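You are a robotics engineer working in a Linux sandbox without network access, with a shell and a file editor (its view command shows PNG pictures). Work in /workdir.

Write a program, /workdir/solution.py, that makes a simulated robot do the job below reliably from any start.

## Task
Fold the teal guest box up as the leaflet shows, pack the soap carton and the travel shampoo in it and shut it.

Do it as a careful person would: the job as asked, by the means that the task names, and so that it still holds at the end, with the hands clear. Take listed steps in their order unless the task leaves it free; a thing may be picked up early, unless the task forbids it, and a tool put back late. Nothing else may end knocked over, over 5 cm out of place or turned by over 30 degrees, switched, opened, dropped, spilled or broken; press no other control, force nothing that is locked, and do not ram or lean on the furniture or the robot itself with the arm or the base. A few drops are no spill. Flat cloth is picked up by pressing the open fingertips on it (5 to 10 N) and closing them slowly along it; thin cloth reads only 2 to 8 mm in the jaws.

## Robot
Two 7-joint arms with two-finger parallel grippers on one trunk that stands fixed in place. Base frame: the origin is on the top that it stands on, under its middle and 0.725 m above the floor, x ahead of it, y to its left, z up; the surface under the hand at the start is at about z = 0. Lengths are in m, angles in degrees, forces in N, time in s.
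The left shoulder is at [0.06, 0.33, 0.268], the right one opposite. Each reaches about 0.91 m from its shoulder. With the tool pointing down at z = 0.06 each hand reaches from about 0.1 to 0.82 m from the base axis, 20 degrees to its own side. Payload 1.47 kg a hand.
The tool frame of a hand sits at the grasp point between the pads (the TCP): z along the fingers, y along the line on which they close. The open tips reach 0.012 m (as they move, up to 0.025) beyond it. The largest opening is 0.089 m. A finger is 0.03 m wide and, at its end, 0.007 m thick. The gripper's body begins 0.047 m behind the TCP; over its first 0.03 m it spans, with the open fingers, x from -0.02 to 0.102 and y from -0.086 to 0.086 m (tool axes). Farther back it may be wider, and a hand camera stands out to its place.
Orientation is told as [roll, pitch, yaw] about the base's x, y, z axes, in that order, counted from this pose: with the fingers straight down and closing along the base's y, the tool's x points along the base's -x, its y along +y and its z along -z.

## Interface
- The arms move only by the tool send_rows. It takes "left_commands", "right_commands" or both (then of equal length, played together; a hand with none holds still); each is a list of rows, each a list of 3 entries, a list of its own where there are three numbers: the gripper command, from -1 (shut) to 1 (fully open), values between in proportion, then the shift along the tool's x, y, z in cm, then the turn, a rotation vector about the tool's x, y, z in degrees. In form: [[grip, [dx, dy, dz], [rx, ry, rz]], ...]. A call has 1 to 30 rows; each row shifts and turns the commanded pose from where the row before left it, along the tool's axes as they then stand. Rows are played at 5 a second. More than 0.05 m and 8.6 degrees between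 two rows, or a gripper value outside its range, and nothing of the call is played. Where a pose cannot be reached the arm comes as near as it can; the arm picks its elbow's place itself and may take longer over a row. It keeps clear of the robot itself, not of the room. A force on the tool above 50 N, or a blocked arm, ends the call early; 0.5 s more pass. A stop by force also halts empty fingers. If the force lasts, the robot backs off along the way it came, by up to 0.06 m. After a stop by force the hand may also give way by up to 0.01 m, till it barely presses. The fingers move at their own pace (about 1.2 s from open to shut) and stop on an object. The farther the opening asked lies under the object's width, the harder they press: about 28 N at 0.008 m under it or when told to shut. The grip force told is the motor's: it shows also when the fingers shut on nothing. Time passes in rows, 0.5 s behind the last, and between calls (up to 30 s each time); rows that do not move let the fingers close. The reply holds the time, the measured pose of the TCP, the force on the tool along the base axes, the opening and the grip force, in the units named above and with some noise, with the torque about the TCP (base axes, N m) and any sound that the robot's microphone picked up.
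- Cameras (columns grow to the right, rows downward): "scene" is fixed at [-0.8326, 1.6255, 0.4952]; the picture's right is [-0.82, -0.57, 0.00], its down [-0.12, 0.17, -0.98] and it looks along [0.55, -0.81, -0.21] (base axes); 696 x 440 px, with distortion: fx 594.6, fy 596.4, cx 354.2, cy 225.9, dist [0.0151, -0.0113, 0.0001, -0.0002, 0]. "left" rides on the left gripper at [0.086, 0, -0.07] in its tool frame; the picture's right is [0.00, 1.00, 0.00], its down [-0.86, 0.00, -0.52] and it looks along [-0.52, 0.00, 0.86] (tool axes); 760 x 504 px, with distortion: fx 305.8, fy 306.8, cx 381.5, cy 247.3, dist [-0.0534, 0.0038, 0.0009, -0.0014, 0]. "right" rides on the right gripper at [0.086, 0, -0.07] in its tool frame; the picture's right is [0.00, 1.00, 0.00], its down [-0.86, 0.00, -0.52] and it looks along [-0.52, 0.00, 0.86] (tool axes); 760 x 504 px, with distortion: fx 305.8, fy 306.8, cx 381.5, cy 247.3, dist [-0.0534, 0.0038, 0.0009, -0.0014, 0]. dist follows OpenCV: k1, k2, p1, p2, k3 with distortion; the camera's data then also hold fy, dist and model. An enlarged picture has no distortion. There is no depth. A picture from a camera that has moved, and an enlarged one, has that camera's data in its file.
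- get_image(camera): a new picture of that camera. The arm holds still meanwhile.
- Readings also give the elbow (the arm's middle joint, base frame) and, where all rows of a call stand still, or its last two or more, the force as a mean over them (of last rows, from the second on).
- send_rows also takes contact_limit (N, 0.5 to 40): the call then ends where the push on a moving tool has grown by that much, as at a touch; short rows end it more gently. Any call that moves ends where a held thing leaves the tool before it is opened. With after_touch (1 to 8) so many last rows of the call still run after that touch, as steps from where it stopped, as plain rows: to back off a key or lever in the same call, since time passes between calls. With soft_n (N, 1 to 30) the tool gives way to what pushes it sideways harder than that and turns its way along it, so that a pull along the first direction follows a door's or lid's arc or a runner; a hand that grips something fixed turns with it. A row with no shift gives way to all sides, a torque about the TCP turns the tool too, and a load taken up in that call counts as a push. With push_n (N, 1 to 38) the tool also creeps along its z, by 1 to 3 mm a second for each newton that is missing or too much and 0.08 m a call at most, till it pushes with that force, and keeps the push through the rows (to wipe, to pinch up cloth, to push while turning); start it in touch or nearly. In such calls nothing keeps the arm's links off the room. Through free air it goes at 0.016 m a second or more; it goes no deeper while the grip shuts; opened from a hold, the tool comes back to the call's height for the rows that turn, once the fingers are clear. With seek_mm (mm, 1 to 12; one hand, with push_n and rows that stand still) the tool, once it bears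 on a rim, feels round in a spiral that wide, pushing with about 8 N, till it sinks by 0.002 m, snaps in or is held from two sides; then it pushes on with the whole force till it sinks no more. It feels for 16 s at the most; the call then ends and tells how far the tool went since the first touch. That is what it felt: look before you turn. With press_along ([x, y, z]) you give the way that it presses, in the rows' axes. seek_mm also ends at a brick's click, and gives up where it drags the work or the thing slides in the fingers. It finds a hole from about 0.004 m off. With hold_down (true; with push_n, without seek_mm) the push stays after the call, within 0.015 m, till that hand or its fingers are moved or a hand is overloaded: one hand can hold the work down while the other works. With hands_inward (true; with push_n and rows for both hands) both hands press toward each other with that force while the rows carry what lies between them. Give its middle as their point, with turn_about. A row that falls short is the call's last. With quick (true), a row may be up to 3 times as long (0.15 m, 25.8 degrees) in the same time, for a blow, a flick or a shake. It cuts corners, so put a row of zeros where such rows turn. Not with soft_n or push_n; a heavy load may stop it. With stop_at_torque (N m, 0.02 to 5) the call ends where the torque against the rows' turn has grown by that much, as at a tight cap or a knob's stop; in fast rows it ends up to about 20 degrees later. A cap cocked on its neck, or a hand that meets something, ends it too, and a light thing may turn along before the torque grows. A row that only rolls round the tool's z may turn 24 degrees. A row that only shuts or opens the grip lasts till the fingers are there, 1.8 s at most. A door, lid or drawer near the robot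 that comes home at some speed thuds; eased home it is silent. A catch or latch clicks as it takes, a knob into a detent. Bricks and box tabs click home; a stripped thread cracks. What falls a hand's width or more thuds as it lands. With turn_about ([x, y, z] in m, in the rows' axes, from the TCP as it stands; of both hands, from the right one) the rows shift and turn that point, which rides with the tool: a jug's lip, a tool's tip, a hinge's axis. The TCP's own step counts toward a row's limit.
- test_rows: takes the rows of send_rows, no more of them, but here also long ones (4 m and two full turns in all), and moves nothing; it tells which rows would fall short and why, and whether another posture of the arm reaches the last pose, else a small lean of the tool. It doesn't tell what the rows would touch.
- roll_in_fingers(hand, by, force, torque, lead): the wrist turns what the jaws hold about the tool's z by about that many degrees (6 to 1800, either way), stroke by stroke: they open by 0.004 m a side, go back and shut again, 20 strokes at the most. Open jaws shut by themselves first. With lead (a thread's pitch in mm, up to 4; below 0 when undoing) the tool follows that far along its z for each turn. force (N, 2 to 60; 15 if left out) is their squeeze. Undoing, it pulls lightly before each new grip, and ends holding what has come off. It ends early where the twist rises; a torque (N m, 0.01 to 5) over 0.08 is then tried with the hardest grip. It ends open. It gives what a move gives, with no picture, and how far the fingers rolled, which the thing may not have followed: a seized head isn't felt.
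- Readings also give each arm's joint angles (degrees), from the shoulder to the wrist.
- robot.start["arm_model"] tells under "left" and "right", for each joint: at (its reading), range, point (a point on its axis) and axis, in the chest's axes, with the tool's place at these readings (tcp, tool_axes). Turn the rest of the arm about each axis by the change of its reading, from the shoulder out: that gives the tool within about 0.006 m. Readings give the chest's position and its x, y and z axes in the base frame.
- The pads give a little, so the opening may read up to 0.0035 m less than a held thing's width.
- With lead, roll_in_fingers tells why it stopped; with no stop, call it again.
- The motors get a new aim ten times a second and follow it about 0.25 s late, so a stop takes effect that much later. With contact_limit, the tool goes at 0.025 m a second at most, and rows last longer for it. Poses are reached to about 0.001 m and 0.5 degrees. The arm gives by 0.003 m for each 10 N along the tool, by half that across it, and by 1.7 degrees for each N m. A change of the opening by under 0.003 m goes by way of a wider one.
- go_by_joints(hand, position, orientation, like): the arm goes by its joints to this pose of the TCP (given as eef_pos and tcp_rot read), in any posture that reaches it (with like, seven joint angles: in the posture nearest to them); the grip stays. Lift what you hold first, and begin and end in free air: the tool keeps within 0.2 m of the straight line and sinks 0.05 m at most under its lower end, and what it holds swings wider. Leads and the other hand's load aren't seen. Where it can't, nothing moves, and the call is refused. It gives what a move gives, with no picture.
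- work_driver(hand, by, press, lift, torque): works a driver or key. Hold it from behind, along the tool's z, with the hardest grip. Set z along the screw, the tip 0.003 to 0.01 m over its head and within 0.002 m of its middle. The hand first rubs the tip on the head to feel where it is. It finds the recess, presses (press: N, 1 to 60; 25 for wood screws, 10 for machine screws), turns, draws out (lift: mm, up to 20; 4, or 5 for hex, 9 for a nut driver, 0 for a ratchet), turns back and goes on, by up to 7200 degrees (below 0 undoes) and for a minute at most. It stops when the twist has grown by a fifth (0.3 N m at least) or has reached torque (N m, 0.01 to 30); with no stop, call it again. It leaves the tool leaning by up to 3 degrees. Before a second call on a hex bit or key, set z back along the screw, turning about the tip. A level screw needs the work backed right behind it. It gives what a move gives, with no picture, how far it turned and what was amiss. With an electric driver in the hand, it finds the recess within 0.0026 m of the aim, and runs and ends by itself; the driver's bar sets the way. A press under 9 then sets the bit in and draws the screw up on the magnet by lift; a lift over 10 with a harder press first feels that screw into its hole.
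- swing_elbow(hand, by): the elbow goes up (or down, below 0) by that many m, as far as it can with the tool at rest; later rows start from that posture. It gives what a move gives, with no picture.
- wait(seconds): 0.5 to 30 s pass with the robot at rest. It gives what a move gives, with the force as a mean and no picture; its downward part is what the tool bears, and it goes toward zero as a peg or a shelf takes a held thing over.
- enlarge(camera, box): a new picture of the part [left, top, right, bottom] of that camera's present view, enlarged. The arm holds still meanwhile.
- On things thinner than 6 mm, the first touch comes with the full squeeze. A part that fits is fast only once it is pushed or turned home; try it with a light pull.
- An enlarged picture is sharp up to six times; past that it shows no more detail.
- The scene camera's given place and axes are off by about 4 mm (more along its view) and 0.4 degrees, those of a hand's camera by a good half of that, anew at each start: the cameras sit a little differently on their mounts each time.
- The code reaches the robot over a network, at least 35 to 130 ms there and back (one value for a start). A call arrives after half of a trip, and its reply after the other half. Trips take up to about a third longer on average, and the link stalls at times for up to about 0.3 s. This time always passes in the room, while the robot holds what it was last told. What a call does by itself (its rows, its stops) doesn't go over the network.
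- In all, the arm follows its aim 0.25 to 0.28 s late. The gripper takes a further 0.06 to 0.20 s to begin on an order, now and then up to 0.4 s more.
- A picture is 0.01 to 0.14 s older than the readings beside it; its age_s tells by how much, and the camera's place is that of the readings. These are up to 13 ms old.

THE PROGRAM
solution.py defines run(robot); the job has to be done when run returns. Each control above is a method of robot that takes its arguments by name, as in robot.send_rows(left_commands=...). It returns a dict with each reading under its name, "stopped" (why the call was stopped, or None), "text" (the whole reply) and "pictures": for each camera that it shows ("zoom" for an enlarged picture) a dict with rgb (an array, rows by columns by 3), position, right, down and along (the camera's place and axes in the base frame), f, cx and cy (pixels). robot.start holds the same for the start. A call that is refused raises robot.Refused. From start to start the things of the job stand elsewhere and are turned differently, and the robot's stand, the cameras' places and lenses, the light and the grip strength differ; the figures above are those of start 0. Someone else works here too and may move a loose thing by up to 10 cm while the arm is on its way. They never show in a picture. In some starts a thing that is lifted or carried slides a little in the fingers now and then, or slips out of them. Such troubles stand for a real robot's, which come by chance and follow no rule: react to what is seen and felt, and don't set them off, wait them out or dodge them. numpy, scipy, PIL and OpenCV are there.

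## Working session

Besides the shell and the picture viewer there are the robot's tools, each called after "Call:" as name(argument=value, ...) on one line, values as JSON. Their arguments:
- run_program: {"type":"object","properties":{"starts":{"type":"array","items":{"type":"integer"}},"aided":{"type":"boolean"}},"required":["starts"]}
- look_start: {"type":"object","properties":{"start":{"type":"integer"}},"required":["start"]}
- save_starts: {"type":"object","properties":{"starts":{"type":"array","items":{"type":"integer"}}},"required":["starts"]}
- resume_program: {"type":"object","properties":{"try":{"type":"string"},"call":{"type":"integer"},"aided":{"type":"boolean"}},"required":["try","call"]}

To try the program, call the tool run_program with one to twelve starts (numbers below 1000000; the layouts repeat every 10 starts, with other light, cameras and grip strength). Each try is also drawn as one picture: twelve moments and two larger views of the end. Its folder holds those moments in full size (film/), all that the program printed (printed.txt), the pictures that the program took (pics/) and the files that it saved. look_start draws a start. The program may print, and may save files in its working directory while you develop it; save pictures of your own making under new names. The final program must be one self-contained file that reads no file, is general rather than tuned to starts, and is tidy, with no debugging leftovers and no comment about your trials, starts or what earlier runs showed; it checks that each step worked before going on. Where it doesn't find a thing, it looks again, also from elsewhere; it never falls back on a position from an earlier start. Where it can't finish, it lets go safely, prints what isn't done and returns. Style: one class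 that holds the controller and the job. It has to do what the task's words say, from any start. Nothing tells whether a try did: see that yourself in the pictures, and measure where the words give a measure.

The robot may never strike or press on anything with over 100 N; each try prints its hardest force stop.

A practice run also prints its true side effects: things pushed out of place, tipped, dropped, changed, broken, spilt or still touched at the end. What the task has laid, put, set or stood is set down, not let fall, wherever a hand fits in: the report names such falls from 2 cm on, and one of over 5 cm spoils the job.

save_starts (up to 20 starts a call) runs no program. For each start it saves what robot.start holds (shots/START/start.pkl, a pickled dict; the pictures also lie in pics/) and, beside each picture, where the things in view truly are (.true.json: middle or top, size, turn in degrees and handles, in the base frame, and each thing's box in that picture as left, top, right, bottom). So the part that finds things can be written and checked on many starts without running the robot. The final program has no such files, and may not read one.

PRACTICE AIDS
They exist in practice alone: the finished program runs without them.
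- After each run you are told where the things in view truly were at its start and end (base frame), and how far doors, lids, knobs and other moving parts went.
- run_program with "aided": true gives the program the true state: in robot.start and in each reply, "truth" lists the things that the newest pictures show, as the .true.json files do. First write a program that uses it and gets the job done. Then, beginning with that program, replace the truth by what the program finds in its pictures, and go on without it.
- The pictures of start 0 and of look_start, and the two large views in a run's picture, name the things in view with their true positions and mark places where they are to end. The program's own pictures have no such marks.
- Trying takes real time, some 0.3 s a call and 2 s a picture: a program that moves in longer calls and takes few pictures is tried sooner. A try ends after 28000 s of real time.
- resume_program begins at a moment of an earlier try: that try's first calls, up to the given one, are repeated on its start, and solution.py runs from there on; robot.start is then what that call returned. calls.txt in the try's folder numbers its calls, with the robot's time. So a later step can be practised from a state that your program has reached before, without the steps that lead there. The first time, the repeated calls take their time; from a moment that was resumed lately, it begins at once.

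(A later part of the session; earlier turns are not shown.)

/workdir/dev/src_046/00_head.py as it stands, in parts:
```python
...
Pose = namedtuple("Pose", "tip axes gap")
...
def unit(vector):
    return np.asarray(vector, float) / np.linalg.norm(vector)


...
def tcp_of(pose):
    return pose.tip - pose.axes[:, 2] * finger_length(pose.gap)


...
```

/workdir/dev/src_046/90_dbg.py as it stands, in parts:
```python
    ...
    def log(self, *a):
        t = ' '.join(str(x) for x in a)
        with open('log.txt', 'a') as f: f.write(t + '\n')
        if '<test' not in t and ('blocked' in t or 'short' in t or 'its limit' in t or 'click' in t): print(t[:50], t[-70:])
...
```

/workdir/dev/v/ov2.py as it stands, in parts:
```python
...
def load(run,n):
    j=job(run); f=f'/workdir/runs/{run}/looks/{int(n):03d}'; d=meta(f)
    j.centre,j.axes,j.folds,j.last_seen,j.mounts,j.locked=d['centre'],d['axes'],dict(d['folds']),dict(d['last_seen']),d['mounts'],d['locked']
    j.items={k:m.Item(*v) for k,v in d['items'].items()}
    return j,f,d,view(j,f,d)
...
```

```bash
cd /workdir; cat > dev/v/reach.py <<'EOF'
import pickle,re,numpy as np,collections
D=pickle.load(open('/workdir/runs/047_start4/reach.pkl','rb'))
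for d in D:
    t=d['text']; ms=re.findall(r'row (\d+): ([^;]*); short by ([\d.]+) m and ([\d.]+)',t)
    d['first']=int(ms[0][0]) if ms else None; d['why']=ms[0][1] if ms else ''
    last=[m for m in ms if int(m[0])==d['rows']]
    d['r']=0.04+float(last[0][2]) if last else (0.04 if not ms else None); d['lastwhy']=last[0][1] if last else ''
    d['clean']=d['first'] in (None,d['rows'])
if __name__=='__main__':
    print(D[5]['text']); print(collections.Counter(d['lastwhy'] for d in D))
    for tag in dict.fromkeys(d['tag'] for d in D):
        print(tag,' '*4,' '.join(f'{w:5d}' for w in range(-160,161,20)))
        for lean in dict.fromkeys(d['lean'] for d in D if d['tag']==tag):
            row=[d for d in D if d['tag']==tag and d['lean']==lean]
            print(f'  {lean:4d}   ',' '.join((f"{1000*d['r']:4.0f}" if d['r'] else '   -')+('!' if not d['clean'] else 'j' if 'joint' in d['lastwhy'] else 'o' if 'other' in d['lastwhy'] else ' ') for d in row))
EOF
python3 dev/v/reach.py
```

```text
left hand would fall short: row 4 (row 4: joint 4 at its end (1 is at the shoulder); short by 0.141 m and 0.0 degrees; no clear posture reaches the last pose from here)
Counter({"the arm would meet the robot's body": 382, 'joint 4 at its end (1 is at the shoulder)': 72, '': 34, 'the arm would meet the other arm': 28, 'joint 4, 7 at its end (1 is at the shoulder)': 6, 'the arm is stretched': 3, 'joint 1, 2 at its end (1 is at the shoulder)': 1, 'joint 5, 7 at its end (1 is at the shoulder)': 1})
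own0       -160  -140  -120  -100   -80   -60   -40   -20     0    20    40    60    80   100   120   140   160
     0     181j  181j  181j  181j  181j  181j  181j  181j  181j  179j  181j  181j  180j  192   192   197   204j
    15     233j  228   212   181   169   147   115j  115   112   114   120   138   159   179j  199j  235   258j
   -15     150   124j  138   164   181   199j  217j  223j  191   226   225j  202j  181   169   149   145j  156 
    30     235   232j  208j  173j  145   127   109    90    73    90   110   126   144   190   198j  181   232 
   -30     119   111   127   146   175   193j  180   231   249   227   230j  202   173j  144   134   112   119 
    42     263j  235j  191   169   141   127   108    89    70    89   107   126   139   171   191   254     -!
   -42      94   108   128   139   168   189   192   250   285   254   234j  191   171   149   128   109    93 
    52     283   221j  194   165   138   127   110    87    69    87   107   126   139   164   194   193     -!
   -52      87   106   127   138   164   192   192   279     -!  279j  220   192   164   139   128   109    87 
    62     291   200   194   158   136   126   110    89    70    87   107   126   136   157   194   238     -!
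   -62      87   107   126   136   160   195   256   298     -!    -!  199   195   158   136   127   108    89 
own60       -160  -140  -120  -100   -80   -60   -40   -20     0    20    40    60    80   100   120   140   160
     0     192   181   181j  181j  181j  181j  181j  181j  179j  181j  181j  181j  181j  179j  181j  207   205j
    30     241   231j  205   164   141   121   107    89    73    71j   90   112   127j  155   193j  181   232 
   -30     116   110   110   127   154   198j  178   232   249   227   232j  204   167   146   138   115   114 
    52     283   219j  185   165   131   121   107    89    72    72    86   105   122   146   178   187     -!
   -52      72    87   110   122   147   175   185   267     -!  284   222j  188   164   130   121   108    87 
r60       -160  -140  -120  -100   -80   -60   -40   -20     0    20    40    60    80   100   120   140   160
     0     203j  195   197   197   192   189   191   192   171j  173j  181j  181   181j  181j  181j  181j  181j
    30     233   235j  198j  164   140   123   105    93    73    80    96   265     -!    -!  202   236j  232 
   -30     107   105   110   136   156   209   236j  235   252   236   178   200j  166   142   121   107   104 
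    52       -!  266   184   162   131   119   105    87    69    78   145   268     -!    -!  174   224j  277j
   -52      78   149   256     -!    -!  178   224j  275j    -!  276   193   200   164   131   122   105    87 
    62       -!  244   188   159   129   119   104    86    68    77   206   289     -!    -!    -!  213   298 
   -62      77   192   276     -!    -!    -!  291     -!    -!  301   260   188   157   131   120   104    85 
other       -160  -140  -120  -100   -80   -60   -40   -20     0    20    40    60    80   100   120   140   160
     0     170o  173o  173o  173o  172o  171o  171o  180o  176o  173o  172o  172o  172o  172o  172o  170o  169o
    30     299o  253o  183o  157   129   111    92    74    74    93   111   125   143   169   175   196o  273o
   -30     107   111   123   145   168   174   234o  279o    -!  298   254   181   160   149   115   105   115o
    52       -!  246o  180     -!  260   170   181    73    73    89   108   122   132   164   202   213     -!
   -52      90   109   123   132   165   201   219o    -!    -!    -!  256o  178     -!  260   168   105j   74 
pole       -160  -140  -120  -100   -80   -60   -40   -20     0    20    40    60    80   100   120   140   160
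     0     123    92   106   118   118   104    90    74    72    74    88   103   117   118   108    91   118 
    30     181   120   134   119   111   100    83    62    40    60    87    97   110   119   134   118   178 
   -30      58    81    99   112   134j  131   117   131   157   133   114   131   119   112   102    81    60 
```

```bash
cd /workdir; python3 - <<'EOF'
import re,glob,collections,numpy as np
C=collections.Counter()
for f in sorted(glob.glob('runs/04[1-6]_start*/log.txt')):
    for l in open(f):
        m=re.match(r'\[(\d+) \d+s\] (\S+) (\w) p=\[([^]]*)\].* j=\[([^]]*)\](.*)',l)
        if not m: continue
        j=np.array(m[5].split(),float); p=np.array(m[4].split(),float)
        if abs(j[1])<12 and abs(j[2])>55 and p[2]<0.08: C[(f.split('/')[1][-1],m[2],m[3])]+=1
        if 'passed its limit' in l or 'blocked' in l: print(f.split('/')[1],m[1],m[2],m[3],p,j.astype(int),m[6][-50:].strip())
for k,v in sorted(C.items()): print(k,v)
EOF
grep -n "def slid_in_fingers" -A28 dev/src/25_see.py; P=1 J=1 dev/lg.sh 043_start204 44 62 '^ *[(<]'
```

```text
041_start102 217 fold_flap<crease_once<step r [ 0.297 -0.189  0.017] [ -2 -16  39 167  22  27 104] ): the force on the tool passed its limit at 50 N
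041_start103 347 travel<crease_rim<mend r [ 0.294 -0.109  0.119] [ 37 -20   6 154   3  46  39] ): the force on the tool passed its limit at 50 N
041_start103 368 travel<crease_rim<mend r [ 0.297 -0.107  0.125] [ 32 -21  12 153   5  48  37] ): the force on the tool passed its limit at 50 N
041_start103 369 rise<hands_off<repeat l [0.293 0.031 0.103] [  9 -12  43 144  11  44  44] ): the force on the tool passed its limit at 50 N
041_start103 399 travel<crease_rim<mend r [ 0.296 -0.111  0.122] [ 26 -21  17 154   8  48  34] ): the force on the tool passed its limit at 50 N
041_start103 402 travel<crease_rim<mend r [ 0.299 -0.111  0.114] [ 26 -20  17 155   9  45  33] ): the force on the tool passed its limit at 50 N
041_start107 141 fold_flap<crease_once<step l [0.288 0.219 0.016] [  8 -19  23 172  16  26 106] ): the force on the tool passed its limit at 50 N
041_start108 260 touch_down<lever<fold_flap r [ 0.295 -0.256 -0.   ] [ 16 -14   2 174   2  21 105] ): the force on the tool passed its limit at 50 N
041_start109 265 travel<crease_rim<repeat l [0.289 0.211 0.026] [ 12 -16  18 171  13  26  21] ): the force on the tool passed its limit at 50 N
041_start117 205 crease_rim<repeat<crease_side_flaps r [ 0.293 -0.097  0.073] [ 30 -14  15 156   6  39  40] ): the force on the tool passed its limit at 50 N
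041_start117 210 crease_rim<repeat<crease_side_flaps r [ 0.294 -0.108  0.055] [ 29 -12  16 157   3  36  42] ): the force on the tool passed its limit at 50 N
041_start117 293 travel<crease_rim<mend l [0.295 0.079 0.128] [  8 -22  39 149  18  50  33] ): the force on the tool passed its limit at 50 N
041_start117 295 rise<hands_off<repeat r [ 0.296 -0.055  0.193] [  8 -27  37 139  18  63  34] ): the force on the tool passed its limit at 50 N
041_start117 313 travel<crease_rim<mend l [0.298 0.083 0.124] [  6 -21  40 150  18  49  32] ): the force on the tool passed its limit at 50 N
041_start117 332 travel<crease_rim<mend l [0.302 0.082 0.118] [  3 -21  43 150  20  47  31] ): the force on the tool passed its limit at 52 N
043_start202 53 lever<fold_flap<crease_once l [0.275 0.12  0.009] [ 27  -7  19 164   5  23  60] ): the force on the tool passed its limit at 50 N
043_start202 199 touch_down<lever<fold_flap l [ 0.288  0.258 -0.   ] [ 17 -16   1 175   0  21 108] ): the force on the tool passed its limit at 50 N
043_start204 168 touch_down<lever<fold_flap l [ 0.284  0.257 -0.   ] [ 19 -17  -1 176  -1  21 110] ): the force on the tool passed its limit at 50 N
043_start205 214 touch_down<lever<fold_flap l [ 0.284  0.207 -0.   ] [ -8 -16  46 171  30  23 100] ): the force on the tool passed its limit at 50 N
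043_start206 157 touch_down<lever<fold_flap l [ 0.287  0.206 -0.   ] [ -9 -15  47 170  30  23  99] ): the force on the tool passed its limit at 50 N
043_start206 280 crease_rim<repeat<crease_side_flaps r [ 0.291 -0.12   0.074] [ 30 -18  13 159   6  39  38] ): the force on the tool passed its limit at 50 N
043_start206 284 crease_rim<repeat<crease_side_flaps r [ 0.29  -0.124  0.055] [ 30 -15  14 160   5  35  38] ): the force on the tool passed its limit at 50 N
043_start206 287 crease_rim<repeat<crease_side_flaps r [ 0.29  -0.137  0.053] [ 28 -15  14 160   2  36  40] ): the force on the tool passed its limit at 50 N
043_start206 290 crease_rim<repeat<crease_side_flaps r [ 0.291 -0.157  0.044] [ 26 -14  15 161  -3  37  43] ): the force on the tool passed its limit at 50 N
043_start209 71 rise<drag<raise_a_handle r [0.277 0.218 0.086] [ 39  35  35  97 -24  54 129] ): the force on the tool passed its limit at 50 N
043_start209 96 drag<raise_a_handle<repeat l [0.182 0.124 0.002] [ 28 -14  41 174  29  20  85] ): the force on the tool passed its limit at 50 N
043_start211 227 crease_rim<repeat<crease_side_flaps r [ 0.292 -0.065  0.073] [ -1 -15  51 151  18  40  36] ): the force on the tool passed its limit at 50 N
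043_start211 230 crease_rim<repeat<crease_side_flaps r [ 0.29  -0.065  0.056] [ -2 -11  53 152  15  36  38] ): the force on the tool passed its limit at 50 N
043_start219 65 rise<drag<raise_a_handle r [0.278 0.217 0.104] [ 27  41  52  96 -36  60 135] ): the force on the tool passed its limit at 50 N
043_start219 89 drag<raise_a_handle<repeat l [0.18  0.117 0.002] [ 25 -14  45 173  29  20  86] ): the force on the tool passed its limit at 50 N
044_start300 276 crease_rim<repeat<crease_rim_till_it_stays r [ 0.293 -0.069  0.075] [  0 -15  50 151  18  40  34] ): the force on the tool passed its limit at 50 N
044_start300 280 crease_rim<repeat<crease_rim_till_it_stays r [ 0.293 -0.083  0.053] [ -2 -12  51 153  14  37  37] ): the force on the tool passed its limit at 50 N
044_start300 346 pinch<raise_back<lock_walls l [0.25  0.122 0.064] [  26    4    7  140   18   68 -157] ): the force on the tool passed its limit at 58 N
044_start300 385 pinch<raise_back<lock_walls l [0.244 0.117 0.057] [  28    6    6  139   18   68 -157] ): the force on the tool passed its limit at 56 N
044_start302 142 touch_down<lever<fold_flap l [ 0.287  0.258 -0.   ] [  2 -17  20 175  15  22  98] ): the force on the tool passed its limit at 50 N
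044_start304 260 fold_flap<crease_once<step l [0.287 0.244 0.013] [  8 -20  18 174  13  26 103] ): the force on the tool passed its limit at 50 N
044_start304 262 press_on<fold_flap<crease_once r [ 0.291 -0.024  0.002] [  8  11  43 146 -18  26  66] ): the force on the tool passed its limit at 50 N
044_start304 263 press_on<fold_flap<crease_once r [ 0.291 -0.023  0.002] [  8  12  43 146 -18  26  66] ): the force on the tool passed its limit at 50 N
044_start304 429 pinch<raise_back<lock_walls l [0.252 0.119 0.071] [  25    3    8  139   18   69 -157] ): the force on the tool passed its limit at 66 N
044_start308 378 pinch<raise_back<lock_walls r [ 0.254 -0.119  0.056] [  28    6    5  139   18   67 -157] ): the force on the tool passed its limit at 55 N
046_start400 115 fold_flap<crease_once<raise_a_handle l [0.143 0.041 0.002] [ 32  -6  45 163  12  22 153] ): the force on the tool passed its limit at 50 N
046_start400 233 touch_down<lever<fold_flap l [ 0.291  0.259 -0.   ] [ -5 -17  29 174  22  22  92] ): the force on the tool passed its limit at 50 N
046_start404 236 set_gap<pick<move_away r [ 0.039 -0.193  0.011] [-134   -4  -89  165  -33   61   -8] : the force on the tool passed its limit at 153 N
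046_start408 241 touch_down<lever<fold_flap r [ 0.295 -0.255 -0.   ] [ 15 -14   3 174   2  20 104] ): the force on the tool passed its limit at 50 N
('0', 'crease_rim<repeat<crease_rim_till_it_stays', 'r') 2
('0', 'crease_rim<repeat<crease_side_flaps', 'r') 3
('0', 'fold_flap<crease_once<raise_a_handle', 'r') 1
('0', 'fold_flap<crease_once<step', 'r') 4
('0', 'fold_flap<raise_a_handle<repeat', 'r') 7
('0', 'hold_down<pin_for<fold_flap', 'r') 1
('0', 'pinch<sweep_front_ear<crease_once', 'l') 2
('0', 'press_on<hold_down<pin_for', 'r') 2
('0', 'roll_side<lock_side<lock_walls', 'r') 7
('0', 'set_gap<grip_card<pinch', 'l') 2
('0', 'set_gap<let_go<roll_side', 'r') 1
('0', 'set_gap<let_go<stroke_down', 'r') 2
('0', 'stroke_down<roll_side<lock_side', 'r') 8
('0', 'sweep_front_ear<crease_once<step', 'l') 6
('0', 'sweep_front_ear<crease_once<step', 'r') 2
('0', 'touch_down<hold_down<pin_for', 'r') 1
('0', 'travel<sweep_front_ear<crease_once', 'l') 2
('1', 'crease_rim<repeat<crease_rim_till_it_stays', 'r') 3
('1', 'crease_rim<repeat<crease_side_flaps', 'r') 2
('1', 'fold_flap<crease_once<step', 'r') 4
('1', 'hold_down<pin_for<fold_flap', 'r') 1
('1', 'let_go<sweep_front_ear<crease_once', 'r') 1
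('1', 'pick<pack_one<repeat', 'l') 4
('1', 'press_on<hold_down<pin_for', 'r') 2
('1', 'roll_side<lock_side<lock_walls', 'r') 6
('1', 'set_gap<let_go<stroke_down', 'r') 4
('1', 'set_gap<let_go<sweep_front_ear', 'r') 1
('1', 'set_gap<pick<pack_one', 'l') 2
('1', 'shut_lid<repeat<close_box', 'r') 2
('1', 'stroke_down<roll_side<lock_side', 'r') 13
('1', 'sweep_front_ear<crease_once<step', 'r') 7
('1', 'touch_down<hold_down<pin_for', 'r') 1
('2', 'crease_rim<repeat<crease_rim_till_it_stays', 'r') 1
('2', 'crease_rim<repeat<crease_side_flaps', 'r') 3
('2', 'fold_flap<crease_once<step', 'r') 3
('2', 'roll_side<lock_side<lock_walls', 'r') 8
('2', 'set_gap<let_go<roll_side', 'r') 1
('2', 'set_gap<let_go<stroke_down', 'r') 2
('2', 'shut_lid<repeat<close_box', 'r') 1
('2', 'stroke_down<roll_side<lock_side', 'r') 6
('2', 'sweep_front_ear<crease_once<step', 'r') 5
('3', 'crease_rim<repeat<crease_rim_till_it_stays', 'l') 2
('3', 'crease_rim<repeat<crease_side_flaps', 'l') 2
('3', 'fold_flap<crease_once<step', 'l') 4
('3', 'roll_side<lock_side<lock_walls', 'l') 3
('3', 'set_gap<let_go<stroke_down', 'l') 2
('3', 'stroke_down<roll_side<lock_side', 'l') 8
('3', 'sweep_front_ear<crease_once<step', 'l') 4
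('4', 'crease_rim<repeat<crease_rim_till_it_stays', 'r') 1
('4', 'crease_rim<repeat<crease_side_flaps', 'r') 2
('4', 'fold_flap<crease_once<step', 'r') 3
('4', 'pick<move_away<repeat', 'r') 4
('4', 'pinch<crease_lid_flaps<repeat', 'l') 1
('4', 'roll_side<lock_side<lock_walls', 'r') 7
('4', 'set_gap<grip_card<pinch', 'l') 1
('4', 'set_gap<let_go<roll_side', 'r') 1
('4', 'set_gap<let_go<stroke_down', 'r') 1
('4', 'set_gap<pick<move_away', 'r') 3
('4', 'set_gap<release<put_in_box', 'l') 1
('4', 'stroke_down<roll_side<lock_side', 'r') 4
('4', 'touch_down<put_in_box<pack_one', 'l') 1
('4', 'travel<pick<move_away', 'r') 2
('5', 'crease_rim<repeat<crease_rim_till_it_stays', 'l') 3
('5', 'crease_rim<repeat<crease_side_flaps', 'l') 2
('5', 'fold_flap<crease_once<step', 'l') 6
('5', 'roll_side<lock_side<lock_walls', 'l') 13
('5', 'set_gap<let_go<roll_side', 'l') 1
('5', 'set_gap<let_go<stroke_down', 'l') 4
('5', 'shut_lid<repeat<close_box', 'l') 1
('5', 'stroke_down<roll_side<lock_side', 'l') 14
('5', 'sweep_front_ear<crease_once<step', 'l') 8
('5', 'travel<sweep_front_ear<crease_once', 'l') 2
('6', 'crease_rim<repeat<crease_rim_till_it_stays', 'l') 1
('6', 'crease_rim<repeat<crease_side_flaps', 'l') 3
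('6', 'fold_flap<crease_once<step', 'l') 3
('6', 'hold_down<pin_for<fold_flap', 'l') 2
('6', 'press_on<hold_down<pin_for', 'l') 4
('6', 'roll_side<lock_side<lock_walls', 'l') 10
('6', 'set_gap<let_go<roll_side', 'l') 1
('6', 'set_gap<let_go<stroke_down', 'l') 2
('6', 'shut_lid<repeat<close_box', 'l') 1
('6', 'stroke_down<roll_side<lock_side', 'l') 5
('6', 'sweep_front_ear<crease_once<step', 'l') 3
('6', 'touch_down<hold_down<pin_for', 'l') 2
('6', 'travel<sweep_front_ear<crease_once', 'l') 1
('7', 'crease_rim<repeat<crease_rim_till_it_stays', 'r') 2
('7', 'fold_flap<crease_once<step', 'r') 4
('7', 'hold_down<pin_for<fold_flap', 'l') 2
('7', 'press_on<hold_down<pin_for', 'l') 4
('7', 'roll_side<lock_side<lock_walls', 'l') 8
('7', 'roll_side<lock_side<lock_walls', 'r') 4
('7', 'set_gap<let_go<roll_side', 'l') 1
('7', 'set_gap<let_go<stroke_down', 'l') 1
('7', 'set_gap<let_go<stroke_down', 'r') 2
('7', 'stroke_down<roll_side<lock_side', 'l') 1
('7', 'stroke_down<roll_side<lock_side', 'r') 10
('7', 'sweep_front_ear<crease_once<step', 'r') 2
('7', 'touch_down<hold_down<pin_for', 'l') 2
('8', 'crease_rim<repeat<crease_rim_till_it_stays', 'l') 2
('8', 'crease_rim<repeat<crease_side_flaps', 'l') 1
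('8', 'fold_flap<crease_once<step', 'l') 4
('8', 'hold_down<pin_for<fold_flap', 'l') 1
('8', 'press_on<hold_down<pin_for', 'l') 2
('8', 'roll_side<lock_side<lock_walls', 'l') 9
('8', 'set_gap<let_go<roll_side', 'l') 1
('8', 'set_gap<let_go<stroke_down', 'l') 2
('8', 'shut_lid<repeat<close_box', 'l') 1
('8', 'stroke_down<roll_side<lock_side', 'l') 7
('8', 'sweep_front_ear<crease_once<step', 'l') 4
('8', 'touch_down<hold_down<pin_for', 'l') 1
('8', 'travel<sweep_front_ear<crease_once', 'l') 1
('9', 'crease_rim<mend<lock_walls', 'r') 4
('9', 'crease_rim<repeat<crease_rim_till_it_stays', 'r') 4
('9', 'crease_rim<repeat<crease_side_flaps', 'r') 2
('9', 'fold_flap<crease_once<step', 'r') 5
('9', 'roll_side<lock_side<lock_walls', 'r') 8
('9', 'set_gap<let_go<stroke_down', 'r') 4
('9', 'stroke_down<roll_side<lock_side', 'r') 10
('9', 'sweep_front_ear<crease_once<step', 'r') 5
335:    def slid_in_fingers(self, view, name, cap):
336-        """How far (m) a held item's middle lies from the fingertips along the hand's x; its cap is on the side `cap`."""
337-        hand, parts = self.measured(view.hand), item_parts(name, self.items[name].size)
338-
339-        def cover(slide):
340-            frame = hand.axes @ turn(Y, slide[2]) @ np.diag([cap, 1, 1])
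341-            centre = hand.tip + hand.axes @ [slide[0], 0, slide[1]]
342-            return self.agreement([view], name, [(outline @ frame.T + centre, tint) for outline, tint in parts])
343-
344-        starts = [np.array([along, 0.0, pitch]) for along in np.arange(-0.024, 0.025, 0.006) for pitch in (-15, 0, 15)]
345-        slide = self.climb(lambda slide: cover(slide) * (1 - abs(slide) @ [0, 5, 0.002]), starts, [0.003, 0.003, 4], 2)[0]
346-        self.log(f'   <slid {name} {slide.round(4)} {cover(slide):.0f}')  #dbg
347-        return slide[0]
348-
45 travel<pick<move_away r p=[0.29 -0.345 0.12] e=[0.2 0.1 0.1]/0 F=[-0.1,0.2,0.6] w=68.1 j=[-3 -46 -1 169 0 57 -3] 
46 by_joints<travel<pick r p=[0.166 -0.222 0.1] e=[0.1 0.2 -0.1]/0 F=[0.2,0.6,0.4] w=68.1 j=[-68 -39 82 150 38 101 166] 
47 travel<pick<move_away r p=[0.166 -0.222 0.064] e=[-0.8 -0.1 0.2]/0 F=[-0.2,-0.1,1.5] w=68.1 j=[-76 -41 93 150 43 97 162] 
49 pick<move_away r p=[0.139 -0.215 0.043] e=[-0.4 0.3 0.5]/0 F=[1.0,-0.4,-0.2] w=68.1 j=[-72 -42 95 155 48 94 162] 
50 pick<move_away r p=[0.104 -0.209 0.015] e=[0.2 -0. 0.2]/0 F=[-0.1,0.3,-0.2] w=68.1 CROWD8=0.005 j=[-70 -41 101 160 56 90 162] 
51 set_gap<pick<move_away r p=[0.104 -0.209 0.014] e=[-0.3 -0.3 -0.4]/0 F=[0.6,0.2,-0.5] w=42.0 j=[-70 -41 100 160 55 90 162] 
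52 pick<move_away r p=[0.135 -0.214 0.049] e=[-0.1 0.3 -0.6]/0 F=[0.0,1.3,-1.0] w=42.0 j=[-70 -41 92 155 47 95 163] 
53 rise<travel<bring_over r p=[0.135 -0.215 0.059] e=[-0.2 -0.4 -0.9]/0 F=[0.2,-1.0,-1.4] w=42.0 j=[-68 -41 88 155 46 97 164] 
54 rise<travel<travel r p=[0.134 -0.215 0.107] e=[-0.7 -0.8 -13.4]/0 F=[1.2,0.1,-0.2] w=42.0 j=[-58 -44 74 154 40 106 166] right hand out of reach,approached as far as th
56 by_joints<travel<travel r p=[0.29 -0.345 0.121] e=[0.1 0.1 0.2]/0 F=[0.0,0.3,-0.3] w=42.5 j=[1 -18 39 158 -31 73 144] 
57 travel<travel<bring_over r p=[0.29 -0.345 0.06] e=[0.5 -0. -0.3]/0 F=[0.1,0.6,-0.3] w=42.5 j=[-4 -2 41 157 -41 68 159] 
58 touch_down<put_aside<move_away r p=[0.29 -0.344 0.015] e=[0.4 0.8 3.7]/1 F=[0.6,0.6,1.0] w=42.5 j=[-3 12 38 155 -52 68 171] row 10 (right hand): touch
59 set_gap<release<put_aside r p=[0.29 -0.344 0.014] e=[0.8 0.7 -0.1]/0 F=[0.1,-0.3,0.0] w=47.3 j=[-4 12 38 155 -52 67 170] 
60 rise<release<put_aside r p=[0.289 -0.345 0.1] e=[-0.4 -0.4 -0.2]/0 F=[0.4,-0.6,-0.1] w=47.3 j=[-1 -14 40 159 -33 70 148] 
62 travel<fold_flap<crease_once r p=[0.29 -0.344 0.1] e=[0. 1. 0.3]/0 F=[0.4,-0.2,-0.1] w=0.0 j=[-1 -14 40 158 -33 71 148] 
```

```bash
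cd /workdir; grep -n "body_clearance\|HAND_OUTLINE\|no_good\|reachable(" dev/src/*.py | cut -c1-170; cat > dev/v/reach2.py <<'EOF'
import sys; sys.path.insert(0,'/workdir/dev/v'); sys.path.insert(0,'/workdir')
from reach import D
import numpy as np, solution as m
def outline(gap):
    rows=((0.015,gap/2+0.01,0.012),(-0.015,gap/2+0.01,0.012),(0.02,0.052+0.38*gap,-0.05),(-0.02,0.052+0.38*gap,-0.05),(0.11,0.025,-0.08),(-0.058,0.022,-0.1),(0.03,0.03,-0.2),(-0.03,0.03,-0.2))
    return np.array([(x,s*y,z) for s in (1,0,-1) for x,y,z in rows])
for tag,c in (('own0',(0.06,0.33)),('own60',(0.06,0.33)),('r60',(0.06,-0.33)),('other',(0.06,0.33)),('pole',(0.0,0))):
    print(tag)
    for lean in dict.fromkeys(d['lean'] for d in D if d['tag']==tag):
        o=[]
        for d in [d for d in D if d['tag']==tag and d['lean']==lean]:
            if not d['r'] or not d['clean'] or 'joint' in d['lastwhy'] or d['r']<0.041: o.append('    .'); continue
            a,b=m.Pose(*d['a']),m.Pose(*d['b']); p=b._replace(tip=b.tip+m.unit(a.tip-b.tip)*(d['r']-0.04))
            P=m.tcp_of(p)+outline(p.gap)@p.axes.T; dist=np.linalg.norm(P[:,:2]-c,axis=1); o.append(f'{1000*dist.min():3.0f}/{dist.argmin()%8}')
        print(f'{lean:4d}',' '.join(o))
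EOF
python3 dev/v/reach2.py
```

```text
dev/src/00_head.py:41:HAND_OUTLINE = np.array([(x, side * y, z) for side in (1, 0, -1) for x, y, z in (
dev/src/10_arms.py:17:        self.items, self.packed, self.held, self.no_good = {}, {}, None, []
dev/src/10_arms.py:303:    def reachable(self, hand, pose):
dev/src/10_arms.py:362:    def body_clearance(self, pose):
dev/src/10_arms.py:364:        outline = tcp_of(pose) + HAND_OUTLINE @ pose.axes.T
dev/src/60_items.py:16:        for way in sorted(ways, key=lambda way: abs(way[2]) + 100 * across[way[0]] + 100 * ((name, way) in self.no_good)):
dev/src/60_items.py:19:            merit = min(0.7 - across[hand], *(self.body_clearance(pose) - 0.012 for pose in poses))
dev/src/60_items.py:26:                merit -= 0.5 * (not all(self.reachable(hand, pose) for pose in poses))
dev/src/60_items.py:28:            plans.append((merit - 0.05 * ((name, way) in self.no_good), way))
dev/src/60_items.py:43:            self.no_good.append((name, (hand, camera, lean)))
own0
   0     .     .     .     .     .     .     .     .     .     .     .     .     . 108/2 114/2 109/4     .
  15     . 129/4 123/2  97/2  89/3  85/3     .  84/5  86/5  83/5  83/1  77/3  79/3     .     . 135/4     .
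 -15  65/4     .  77/2  84/2  97/3     .     .     . 105/5 136/7     .     .  97/3  89/2  86/2     .  71/4
  30  95/4     .     .     .  74/3  80/1  76/1  76/1  62/1  76/1  76/1  79/1  73/3 107/3     .  86/6  92/4
 -30  66/4  60/4  80/0  74/2  92/2     .  86/7  96/7 115/7  92/7     . 106/3     .  73/2  87/0  61/4  66/4
  42     .     .  91/2  85/3  79/3  82/1  77/1  78/1  62/1  77/1  76/1  81/1  77/3  87/3  91/2 136/6     .
 -42  71/4  77/0  83/0  77/2  84/2  89/3  95/7  88/7 118/7  91/7     .  91/3  87/2  85/2  83/0  78/0  70/4
  52 102/6     .  92/2  82/3  84/3  84/1  81/1  78/1  63/1  78/1  78/1  83/1  84/3  81/3  92/2  93/2     .
 -52  78/0  78/0  84/0  84/2  81/2  90/3  92/3  98/7     .     . 113/6  90/3  81/2  85/2  85/0  80/0  78/0
  62  98/6  97/2  91/2  77/3  87/1  85/1  84/1  82/1  67/1  81/1  81/1  85/1  87/1  76/3  91/2 123/7     .
 -62  81/0  81/0  85/0  87/0  79/2  92/3 135/7 104/7     .     .  96/3  92/3  77/2  87/0  86/0  82/0  82/0
own60
   0  81/4  96/4     .     .     .     .     .     .     .     .     .     .     .     .     . 118/4     .
  30 101/4     . 109/2  81/3  70/3  75/1  74/1  75/1  62/1     .  59/1  66/1     .  72/3     .  86/6  92/4
 -30  63/4  59/4  64/0  58/2  71/2     .  84/7  97/7 115/7  92/7     . 108/3  84/2  74/2  91/0  64/4  61/4
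  52 102/6     .  83/2  81/3  78/3  78/1  78/1  80/1  66/1  66/1  60/1  63/1  72/3  64/3  76/2  88/2     .
 -52  66/0  61/0  67/0  72/2  65/2  73/3  86/3  87/7     . 103/7     .  86/3  81/2  78/2  78/0  79/0  78/0
r60
   0     . 108/4 121/2 117/2 112/3 114/3 134/5 130/5     .     .     . 106/3     .     .     .     .     .
  30  92/4     .     .  84/3  73/3  81/1  75/1  79/1  63/1  68/1  66/1 213/3     .     . 109/2     .  91/4
 -30  56/4  55/4  68/0  69/2  76/2 116/3     .  99/7 116/7 100/7  84/7     .  86/2  75/2  79/0  57/4  53/4
  52     . 141/6  85/2  83/3  83/3  81/1  80/1  79/1  65/1  72/1 118/1 229/1     .     .  75/2     .     .
 -52  72/0 122/0 217/0     .     .  79/3     .     .     .  94/7  93/3 101/3  85/2  83/2  84/0  80/0  79/0
  62     . 127/7  88/2  82/3  86/1  83/1  82/1  81/1  67/1  74/1 180/1 251/1     .     .     . 108/7 102/6
 -62  74/0 166/0 238/0     .     .     . 158/7     .     . 105/7 137/7  88/3  80/2  88/0  84/0  82/0  80/0
other
   0  60/4  89/4  98/2  93/2  92/3  96/3 114/5 118/5 118/5 111/5 115/5  97/3  92/3  92/2  97/2  87/4  59/4
  30 157/4 145/6  90/2  77/3  63/3  70/1  63/1  63/1  65/1  79/1  80/1  83/1  76/3  89/3  82/2  97/6 131/4
 -30  56/4  61/4  81/0  78/2  88/2  81/3 128/7 143/7     . 161/7 146/7  88/3  80/2  81/2  74/0  55/4  64/4
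  52     . 128/6  81/2     . 199/3 132/1 153/1  68/1  69/1  81/1  83/1  84/1  83/3  85/3 103/2 107/7     .
 -52  82/0  84/0  85/0  83/2  86/2 102/3 112/6     .     .     . 135/7  80/3     . 199/2 130/0     .  69/0
pole
   0  18/4  50/6  35/2  35/2  35/3  33/3  37/5  12/5  14/5  12/5  36/5  32/3  34/3  35/2  36/2  49/6  15/4
  30  46/4  42/2  38/2  36/3  45/3  54/1  53/1  52/1     .  50/1  56/1  51/1  44/3  36/3  38/2  40/2  43/4
 -30   9/4  31/4  53/0  45/2     .  35/3  40/3  18/7  23/7  18/7  38/3  35/3  36/2  45/2  56/0  31/4  10/4
```

```bash
cd /workdir; grep -h "<slid" runs/04[346]_start*/log.txt | awk '{print $2,$NF}' | sort -k1,1 -k2,2n | awk '{a[$1]=a[$1]" "$2} END{for(k in a)print k,a[k]}'; grep -h "<slid" runs/04[346]_start*/log.txt | awk '{$1="";print}' | sed 's/\[ /[/' | sort -k2,2 | awk 'NR%4==0' | head -20; sed -n 235,334p dev/src/25_see.py
```

```text
shampoo  2945 3041 3072 3161 3244 3269 3302 3306 3448 3471 3530 3552 3582 3591 3632 3653 3661 3748 3795 3799 3823 3844 3879 3942 3945 3999
soap  25442 25604 25811 26316 26602 26620 26743 26749 26811 27105 27211 27313 27518 27565 27569 27788 27832 28033 28672 28726 28803 28992 29438 29518 29567 29714
 shampoo [-0.0005 -0.0011 3.621 ] 3041
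 soap [-0.0007 -0. 1.6528] 25604
 soap [-0.0014 -0.0019 0.0411] 27565
 soap [-0.0016 0. 1.5919] 25811
 soap [-0.0019 -0.0002 -0.0226] 29518
 shampoo [-0.0031 -0.0008 3.4004] 3306
 shampoo [-0.0042 0.0008 1.5033] 3448
 shampoo [-0.0046 0.0019 1.6242] 3302
 soap [0.0001 -0.0005 0.3428] 29567
 soap [0.0003 -0.0037 1.7668] 27518
 soap [0.0011 0.0001 0.0129] 26620
 soap [0.0015 -0.0024 0.4604] 28672
 shampoo [0.0027 0.0017 4.429 ] 3582
            found, looked_for = self.fit_box(views, [0.02, 0.02, 10] + [0.001] * len(NAMES), 1.0)
            options.append((found / max(looked_for, 100), self.centre, self.axes, self.folds, self.mounts))
        else:
            for starts in ([self.place()], everywhere):
                for folds in (expected[2], self.last_seen):
                    self.centre, self.axes, self.folds, self.mounts = *expected[:2], folds, expected[3]
                    self.search_box(views, starts, 4)
                    for _ in range(2):
                        self.scan_folds(views, folds)
                        self.search_box(views, [self.place()], 1)
                    found, looked_for = self.fit_box(views, [0.005, 0.005, 3] + [2 * self.doubt(name) for name in NAMES], 0.2)
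                    options.append((found / max(looked_for, 100), self.centre, self.axes, self.folds, expected[3]))
                if max(option[0] for option in options) > 0.8:
                    break
        share, *best = max(options, key=lambda option: option[0])
        self.log('   <find_box', [round(option[0], 2) for option in options])  #dbg
        self.centre, self.axes, self.folds, self.mounts = best if share > GOOD_FIT else expected
        if share > GOOD_FIT:
            self.last_seen = dict(self.folds)
        return share > GOOD_FIT

    def doubt(self, name):
        """How far a fold may be from its expected angle."""
        if name == "floor" or kind(name) in SIDE_WALL and name[1] in self.locked:
            return 0.01
        return 1.0 if self.lies_flat(name) else 1.5 if self.locked and name in ("front", "back") else 4.0

    def fit_box(self, views, doubt, mount_doubt):
        """Moves the box's place and folds, within their `doubt`, onto the edges in the views.

        Returns how many points of its outline are found there, and how many are in view.
        """
        def state():
            return np.r_[self.place(), [self.folds[name] for name in NAMES], self.mounts["left"], self.mounts["right"]]

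        expected, spread = state(), np.r_[doubt, mount_doubt * np.tile(MOUNT_DOUBT, 2)]
        for reach in (14, 14, 9, 6, 4, 4):
            off = expected - state()
            off[2] = wrap(off[2])
            matrix, vector, found = np.diag(spread ** -2.0), off * spread ** -2.0, []
            for view in views:
                offsets, changes, depths, outermost = self.match_edges(view, reach)
                mount = np.zeros((len(offsets), 12))
                mount[:, 6 * HANDS.index(view.hand):][:, :6] = changes[:, -6:]
                changes, noise = np.c_[changes[:, :-6], mount], 0.5 + 0.12 / depths
                weights = np.nan_to_num(0.25 / (noise ** 2 + (offsets * 3 / reach) ** 2))
                matrix += (changes.T * weights) @ changes
                vector += changes.T @ (weights * np.nan_to_num(offsets))
                found += list((abs(offsets) < 2.5 * noise)[outermost])
            new = state() + spread * np.linalg.solve(matrix * np.outer(spread, spread), vector * spread)
            self.set_frame(new, new[2])
            self.folds = dict(zip(NAMES, new[3:-12].tolist()))
            self.mounts = dict(zip(HANDS, new[-12:].reshape(2, 6)))
        return sum(found), len(found)

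    # ------------------------------------------------------------------ finding soap and shampoo

    def colour_spots(self, views, name):
        """The places on the table over which the views show patches of an item's colour, largest first."""
        spots = []
        for view in views:
            mask = cv2.morphologyEx(np.uint8(view.colours[name] > 0.3), cv2.MORPH_OPEN, np.ones((3, 3)))
            _, _, stats, middles = cv2.connectedComponentsWithStats(mask)
            for area, ray in zip(stats[1:, cv2.CC_STAT_AREA], self.rays(view, middles[1:])):
                spot = view.place + ray * (0.015 - view.place[2]) / min(ray[2], -1e-6)
                if area > 12 and -0.08 < spot[0] < 0.5 and abs(spot[1]) < 0.9:
                    spots.append((area, spot[:2]))
        return [spot for _, spot in sorted(spots, key=lambda spot: -spot[0])]

    def fit_item(self, views, name, size, starts):
        """The best place for an item near the starts: how many pixels bear it out, and the item."""
        parts = item_parts(name, size)

        def cover(place, views=views):
            frame, centre = turn(Z, place[2]), np.r_[place[:2], size[2] / 2]
            return self.agreement(views, name, [(outline @ frame.T + centre, tint) for outline, tint in parts])

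        place = self.climb(cover, starts, [0.008, 0.008, 8], 4)[0]
        place, merit = self.climb(cover, [place], [0.003, 0.003, 3])
        area = cover(place, [view._replace(colours={name: abs(view.colours[name])}) for view in views])
        self.log(f'   <item {name} {place.round(3)} {size[1]} merit {merit:.0f} area {area:.0f}')  #dbg
        return merit * (merit > 0.4 * area), Item(np.r_[place[:2], size[2] / 2], place[2], size)

    def find_item(self, views, name, share=1.0):
        """Notes where an item lies, flat or on its side. False if the views do not show enough of it."""
        known, spots = self.items.get(name), self.colour_spots(views, name)[:5]
        if not spots:
            return False
        length, width, height = known.size if known else ITEMS[name]
        starts = [np.r_[spot - offset * length * np.array([cosd(yaw), sind(yaw)]), yaw] for spot in spots
                  for offset in ((0.42, -0.4) if name == "shampoo" else (0.1,)) for yaw in range(0, 360, 12)]
        guesses = [(1.0, (length, width, height), starts), (0.78, (length, height, width), starts)]
        if known:
            guesses.append((1.25, known.size, [np.r_[known.centre[:2], known.yaw]]))
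        found = [(trust, *self.fit_item(views, name, size, starts)) for trust, size, starts in guesses]
        _, merit, item = max(found, key=lambda option: option[0] * option[1])
        if merit > share * ENOUGH_OF[name]:
            self.items[name] = item
        return merit > share * ENOUGH_OF[name]
```

```bash
cd /workdir; ls dev/v; cat dev/v/common.py 2>/dev/null | head -60; sed -n 1,130p dev/src/25_see.py
```

```text
acc.py
bad.py
data.py
hand.py
it0.py
it1.py
it2.py
it3.py
it4.py
it5.py
it6.py
lab.py
mv.py
ov.py
ov2.py
reach.py
reach2.py
sp.py
surv.py
syn.py
t2.py
t3.py
track.py
    # ------------------------------------------------------------------ reading pictures

    def view(self, hand):
        shot = self.listen(self.robot.get_image(camera=hand))["pictures"][hand]
        lens = np.array([[shot["f"], 0, shot["cx"]], [0, shot["fy"], shot["cy"]], [0, 0, 1]])
        rgb = cv2.undistort(shot["rgb"], lens, np.array(shot["dist"])).astype(np.float32)
        some = rgb[::8, ::8].reshape(-1, 3)
        table = np.median(some[(some[:, 1] < 1.3 * some[:, 0]) & (some[:, 1] > 80)], axis=0)
        red, green, blue = cv2.split(cv2.GaussianBlur(rgb / table, (0, 0), 0.8))
        teal = (green - red) / (green + red + 0.05) * (blue < 1.45 * green + 0.02)
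        yellow = (green - blue) / (green + blue + 0.1)
        shares = {"box": (teal - 0.08) / 0.14,
                  "soap": np.minimum(0.15 - abs(yellow - 0.195), 0.17 - 3 * teal) / 0.09,
                  "shampoo": np.minimum(-teal - 0.025, 0.02 - 2 * yellow) / 0.06}
        view = View(hand, np.array(shot["position"]), np.array([shot[axis] for axis in ("right", "down", "along")]),
                    lens, None, None, None)
        dark = cv2.morphologyEx(np.uint8((green < 0.36) & (teal < 0.12)), cv2.MORPH_OPEN, np.ones((9, 9)))
        hidden = (cv2.dilate(dark, np.ones((5, 5))) | self.robot_in(view, dark.shape)) > 0
        colours = {name: np.where(hidden & (share < 0.5), 0, np.clip(2 * share - 1, -1, 1)).astype(np.float32)
                   for name, share in shares.items()}
        for name in ITEMS:
            colours[name][shares["box"] > 0.5] = -0.2
            colours["box"][shares[name] > 0.5] = 0
        colours["box"] = cv2.resize(colours["box"], None, fx=0.25, fy=0.25, interpolation=cv2.INTER_AREA)
        tint = cv2.GaussianBlur(green - red, (0, 0), 0.8)
        strongest = cv2.dilate(tint * (teal > 0.15), np.ones((9, 9)))
        slopes = np.dstack([cv2.Sobel(tint, -1, *order, scale=1 / 8) / np.maximum(strongest, 0.04) * (strongest > 0.02)
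                            for order in ((1, 0), (0, 1))])
        return view._replace(hidden=hidden & (teal < 0.15), slopes=slopes, colours=colours)

    def robot_in(self, view, shape):
        """A mask of where the robot's own pale parts stand in a view."""
        mask, other = np.zeros(shape, np.uint8), self.measured(OTHER[view.hand])
        mask[int(0.9 * shape[0]):] = 1
        parts = [(other.tip - other.axes[:, 2] * back, 0.05) for back in np.arange(0.11, 0.35, 0.03)]
        parts += [(other.tip + other.axes @ [x, 0, -0.11], 0.033) for x in (-0.04, 0.06, 0.09)]
        feet = [(self.shoulder(hand) * [1, 1, 0], 0.065) for hand in HANDS] + [(X * 0.005, 0.055)]
        parts += [(foot + Z * z, radius if z < 0.02 else 0.05) for foot, radius in feet for z in np.arange(0, 0.2, 0.03)]
        ring = np.array([(cosd(a), sind(a), 0) for a in range(0, 360, 30)])
        for middle, radius in parts:
            outline = middle + radius * (ring if middle[2] < 0.02 else ring @ tool(Y + 0.01 * Z, middle - view.place).T)
            pixels, depths = self.project(view, outline)
            if depths.min() > 0.01:
                cv2.fillPoly(mask, [pixels.astype(np.int32)], 1)
        return mask

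    def mounted(self, view):
        """The camera's place and axes, with what is known of how it sits on its mount."""
        mount = self.mounts[view.hand]
        return view.place + mount[:3] @ view.axes, cv2.Rodrigues(mount[3:])[0].T @ view.axes

    def project(self, view, points):
        """The pixels and the depths of points."""
        place, axes = self.mounted(view)
        seen = (points - place) @ (view.lens @ axes).T
        return seen[:, :2] / np.maximum(seen[:, 2:], 0.005), seen[:, 2]

    def rays(self, view, pixels):
        return np.c_[pixels, np.ones(len(pixels))] @ np.linalg.inv(view.lens).T @ self.mounted(view)[1]

    def agreement(self, views, name, parts):
        """How much of a thing's colour its parts cover, less what else they cover. Parts are (outline, coloured)."""
        total, breaks = 0.0, np.cumsum([len(outline) for outline, _ in parts])
        for view in views:
            colour = view.colours[name]
            scale = colour.shape[1] / view.hidden.shape[1]
            pixels = (self.project(view, np.vstack([outline for outline, _ in parts]))[0] + 0.5) * scale - 0.5
            left, top = np.clip(pixels.min(axis=0), 0, colour.shape[::-1]).astype(int)
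            right, bottom = np.clip(pixels.max(axis=0) + 2, 0, colour.shape[::-1]).astype(int)
            if right <= left or bottom <= top:
                continue
            mask, corners = np.zeros((bottom - top, right - left), np.uint8), np.int32(16 * (pixels - [left, top]))
            shapes = [(corners[end - len(outline):end], outline, coloured) for end, (outline, coloured) in zip(breaks, parts)]
            if name != "box":
                shapes.sort(key=lambda shape: -np.linalg.norm(shape[1].mean(axis=0) - view.place))
            for shape, _, coloured in shapes:
                cv2.fillPoly(mask, [shape if name == "box" else cv2.convexHull(shape)], coloured, shift=4)
            total += float(np.sum(mask * colour[top:bottom, left:right]))
        return total

    @staticmethod
    def climb(merit, starts, steps, keep=1):
        """The best place near the `keep` best of the starts, and its merit."""
        found = []
        for start in sorted(starts, key=merit)[-keep:]:
            options = {"initial_simplex": np.vstack([start, start + np.diag(steps)]), "maxfev": 70}
            found.append(minimize(lambda place: -merit(place), start, method="Nelder-Mead", options=options))
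        best = min(found, key=lambda result: result.fun)
        return best.x, -best.fun

    # ------------------------------------------------------------------ finding the box

    def panel_frames(self, folds):
        """Each panel's turn and shift (mm) in the box's own axes."""
        placed = self.placements(folds)
        return (np.array([placed[name][part] for name in NAMES]) for part in (0, 1))

    def traced(self, folds):
        """The points of all panels' outlines, in metres along the box's own axes."""
        frames, origins = self.panel_frames(folds)
        points = (np.einsum("nij,nj->ni", frames[EDGES.panel], EDGES.point) + origins[EDGES.panel]) / 1000
        return [points[EDGES.outline == number] for number in range(len(NAMES))]

    def cover(self, views, outlines, place):
        """The agreement of the box with the views when it stands at `place`: x, y and yaw."""
        frame, centre = turn(Z, place[2]), np.r_[place[:2], 0.0]
        return self.agreement(views, "box", [(outline @ frame.T + centre, 1) for outline in outlines])

    def place(self):
        return np.r_[self.centre[:2], heading(self.axes[:, 0])]

    def search_box(self, views, starts, keep):
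        """Takes the best place near the starts, if it is clearly better than the expected one."""
        outlines = self.traced(self.folds)
        place, merit = self.climb(lambda place: self.cover(views, outlines, place), starts, [0.012, 0.012, 5], keep)
        if self.centre is None or merit > self.cover(views, outlines, self.place()) + 100:
            self.set_frame(place, place[2])

    def search_folds(self, views):
        """Takes the state, on the way from the folds last seen to the expected ones, that the views show."""
        shares, before = np.linspace(-0.1, 1.2, 27), self.last_seen
        states = [{name: before[name] + share * (self.folds[name] - before[name]) for name in NAMES} for share in shares]
        merits = [self.cover(views, self.traced(folds), self.place()) for folds in states]
        self.folds = states[np.argmax(merits - 60 * np.sqrt(abs(shares - 1)))]

    def scan_folds(self, views, likely):
        """Tries each fold over its whole range, both with the next panel turning along and with it keeping its slope."""
        for name in (name for name in NAMES if self.doubt(name) > 0.1):
            angles = np.r_[self.folds[name], likely[name], np.arange(-64 if name == "lid" else -8, 121, 8)]
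            following = [other for other in NAMES if BLANK[other].parent == name and BLANK[other].out @ BLANK[name].out > 0]
```

```bash
cd /workdir; cat dev/v/it6.py | head -50; cat dev/v/data.py | head -50
```

```text
import sys; sys.path[:0]=['/workdir/dev/v']
from lab import *
ims=[]
for r in runs('04*')+runs('03[6-9]*'):
    j=None
    for f in looks(r):
        d=meta(f)
        if d['hand']=='scene': continue
        p=m.Pose(*d['poses'][d['hand']]); T=d['known'].get('travel shampoo')
        if d['tag']=='held' and T and np.linalg.norm(T['centre']-p.tip)<0.012 and abs(T['centre'][1])<0.1:
            j=job(r); j.mounts=pickle.load(open('/tmp/mounts.pkl','rb'))[r.split('_')[1]]; L=[]; j.log=L.append
            v=view(j,f,d); j.items['shampoo']=m.Item(None,0,m.ITEMS['shampoo']); cap=np.sign(p.axes[:,0]@m.turn(m.Z,T['yaw'])[:,0]); s=j.slid_in_fingers(v,'shampoo',cap)
            print(r,cap,round(1000*(s-p.axes[:,0]@(T['centre']-p.tip)),1),L[-1][17:],(1000*p.axes.T@(T['centre']-p.tip)).round(1),T['tilt'])
            if len(ims)<2 or (cap<0 and len(ims)<4):
                im=cv2.undistort(rgb(f),v.lens,np.array(d['cam']['dist']))[...,::-1].copy()
                for o,t in m.item_parts('shampoo',m.ITEMS['shampoo']): cv2.polylines(im,[cv2.convexHull(np.int32(j.project(v,o@m.turn(m.Z,T['yaw']).T+T['centre'])[0]))],True,(0,0,255),1)
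                ims.append(im)
for f in ('036_start5/looks/037','036_start5/looks/047'):
    f='/workdir/runs/'+f; d=meta(f); print(d['known']['travel shampoo']); ims.append(rgb(f)[...,::-1].copy())
sheet(ims,2)
import pickle,glob,cv2,numpy as np,os
def looks(run):
    return [f[:-4] for f in sorted(glob.glob(f'/workdir/runs/{run}/looks/*.pkl'))]
def meta(f): return pickle.load(open(f+'.pkl','rb'))
def rgb(f): return cv2.imread(f+'.png')[...,::-1].copy()
def runs(pat='0[34]*'): return [os.path.basename(r) for r in sorted(glob.glob('/workdir/runs/'+pat)) if os.path.isdir(r+'/looks')]
def seen(d): return {t['name'].replace('teal guest box ',''):t for t in d['truth']}
```

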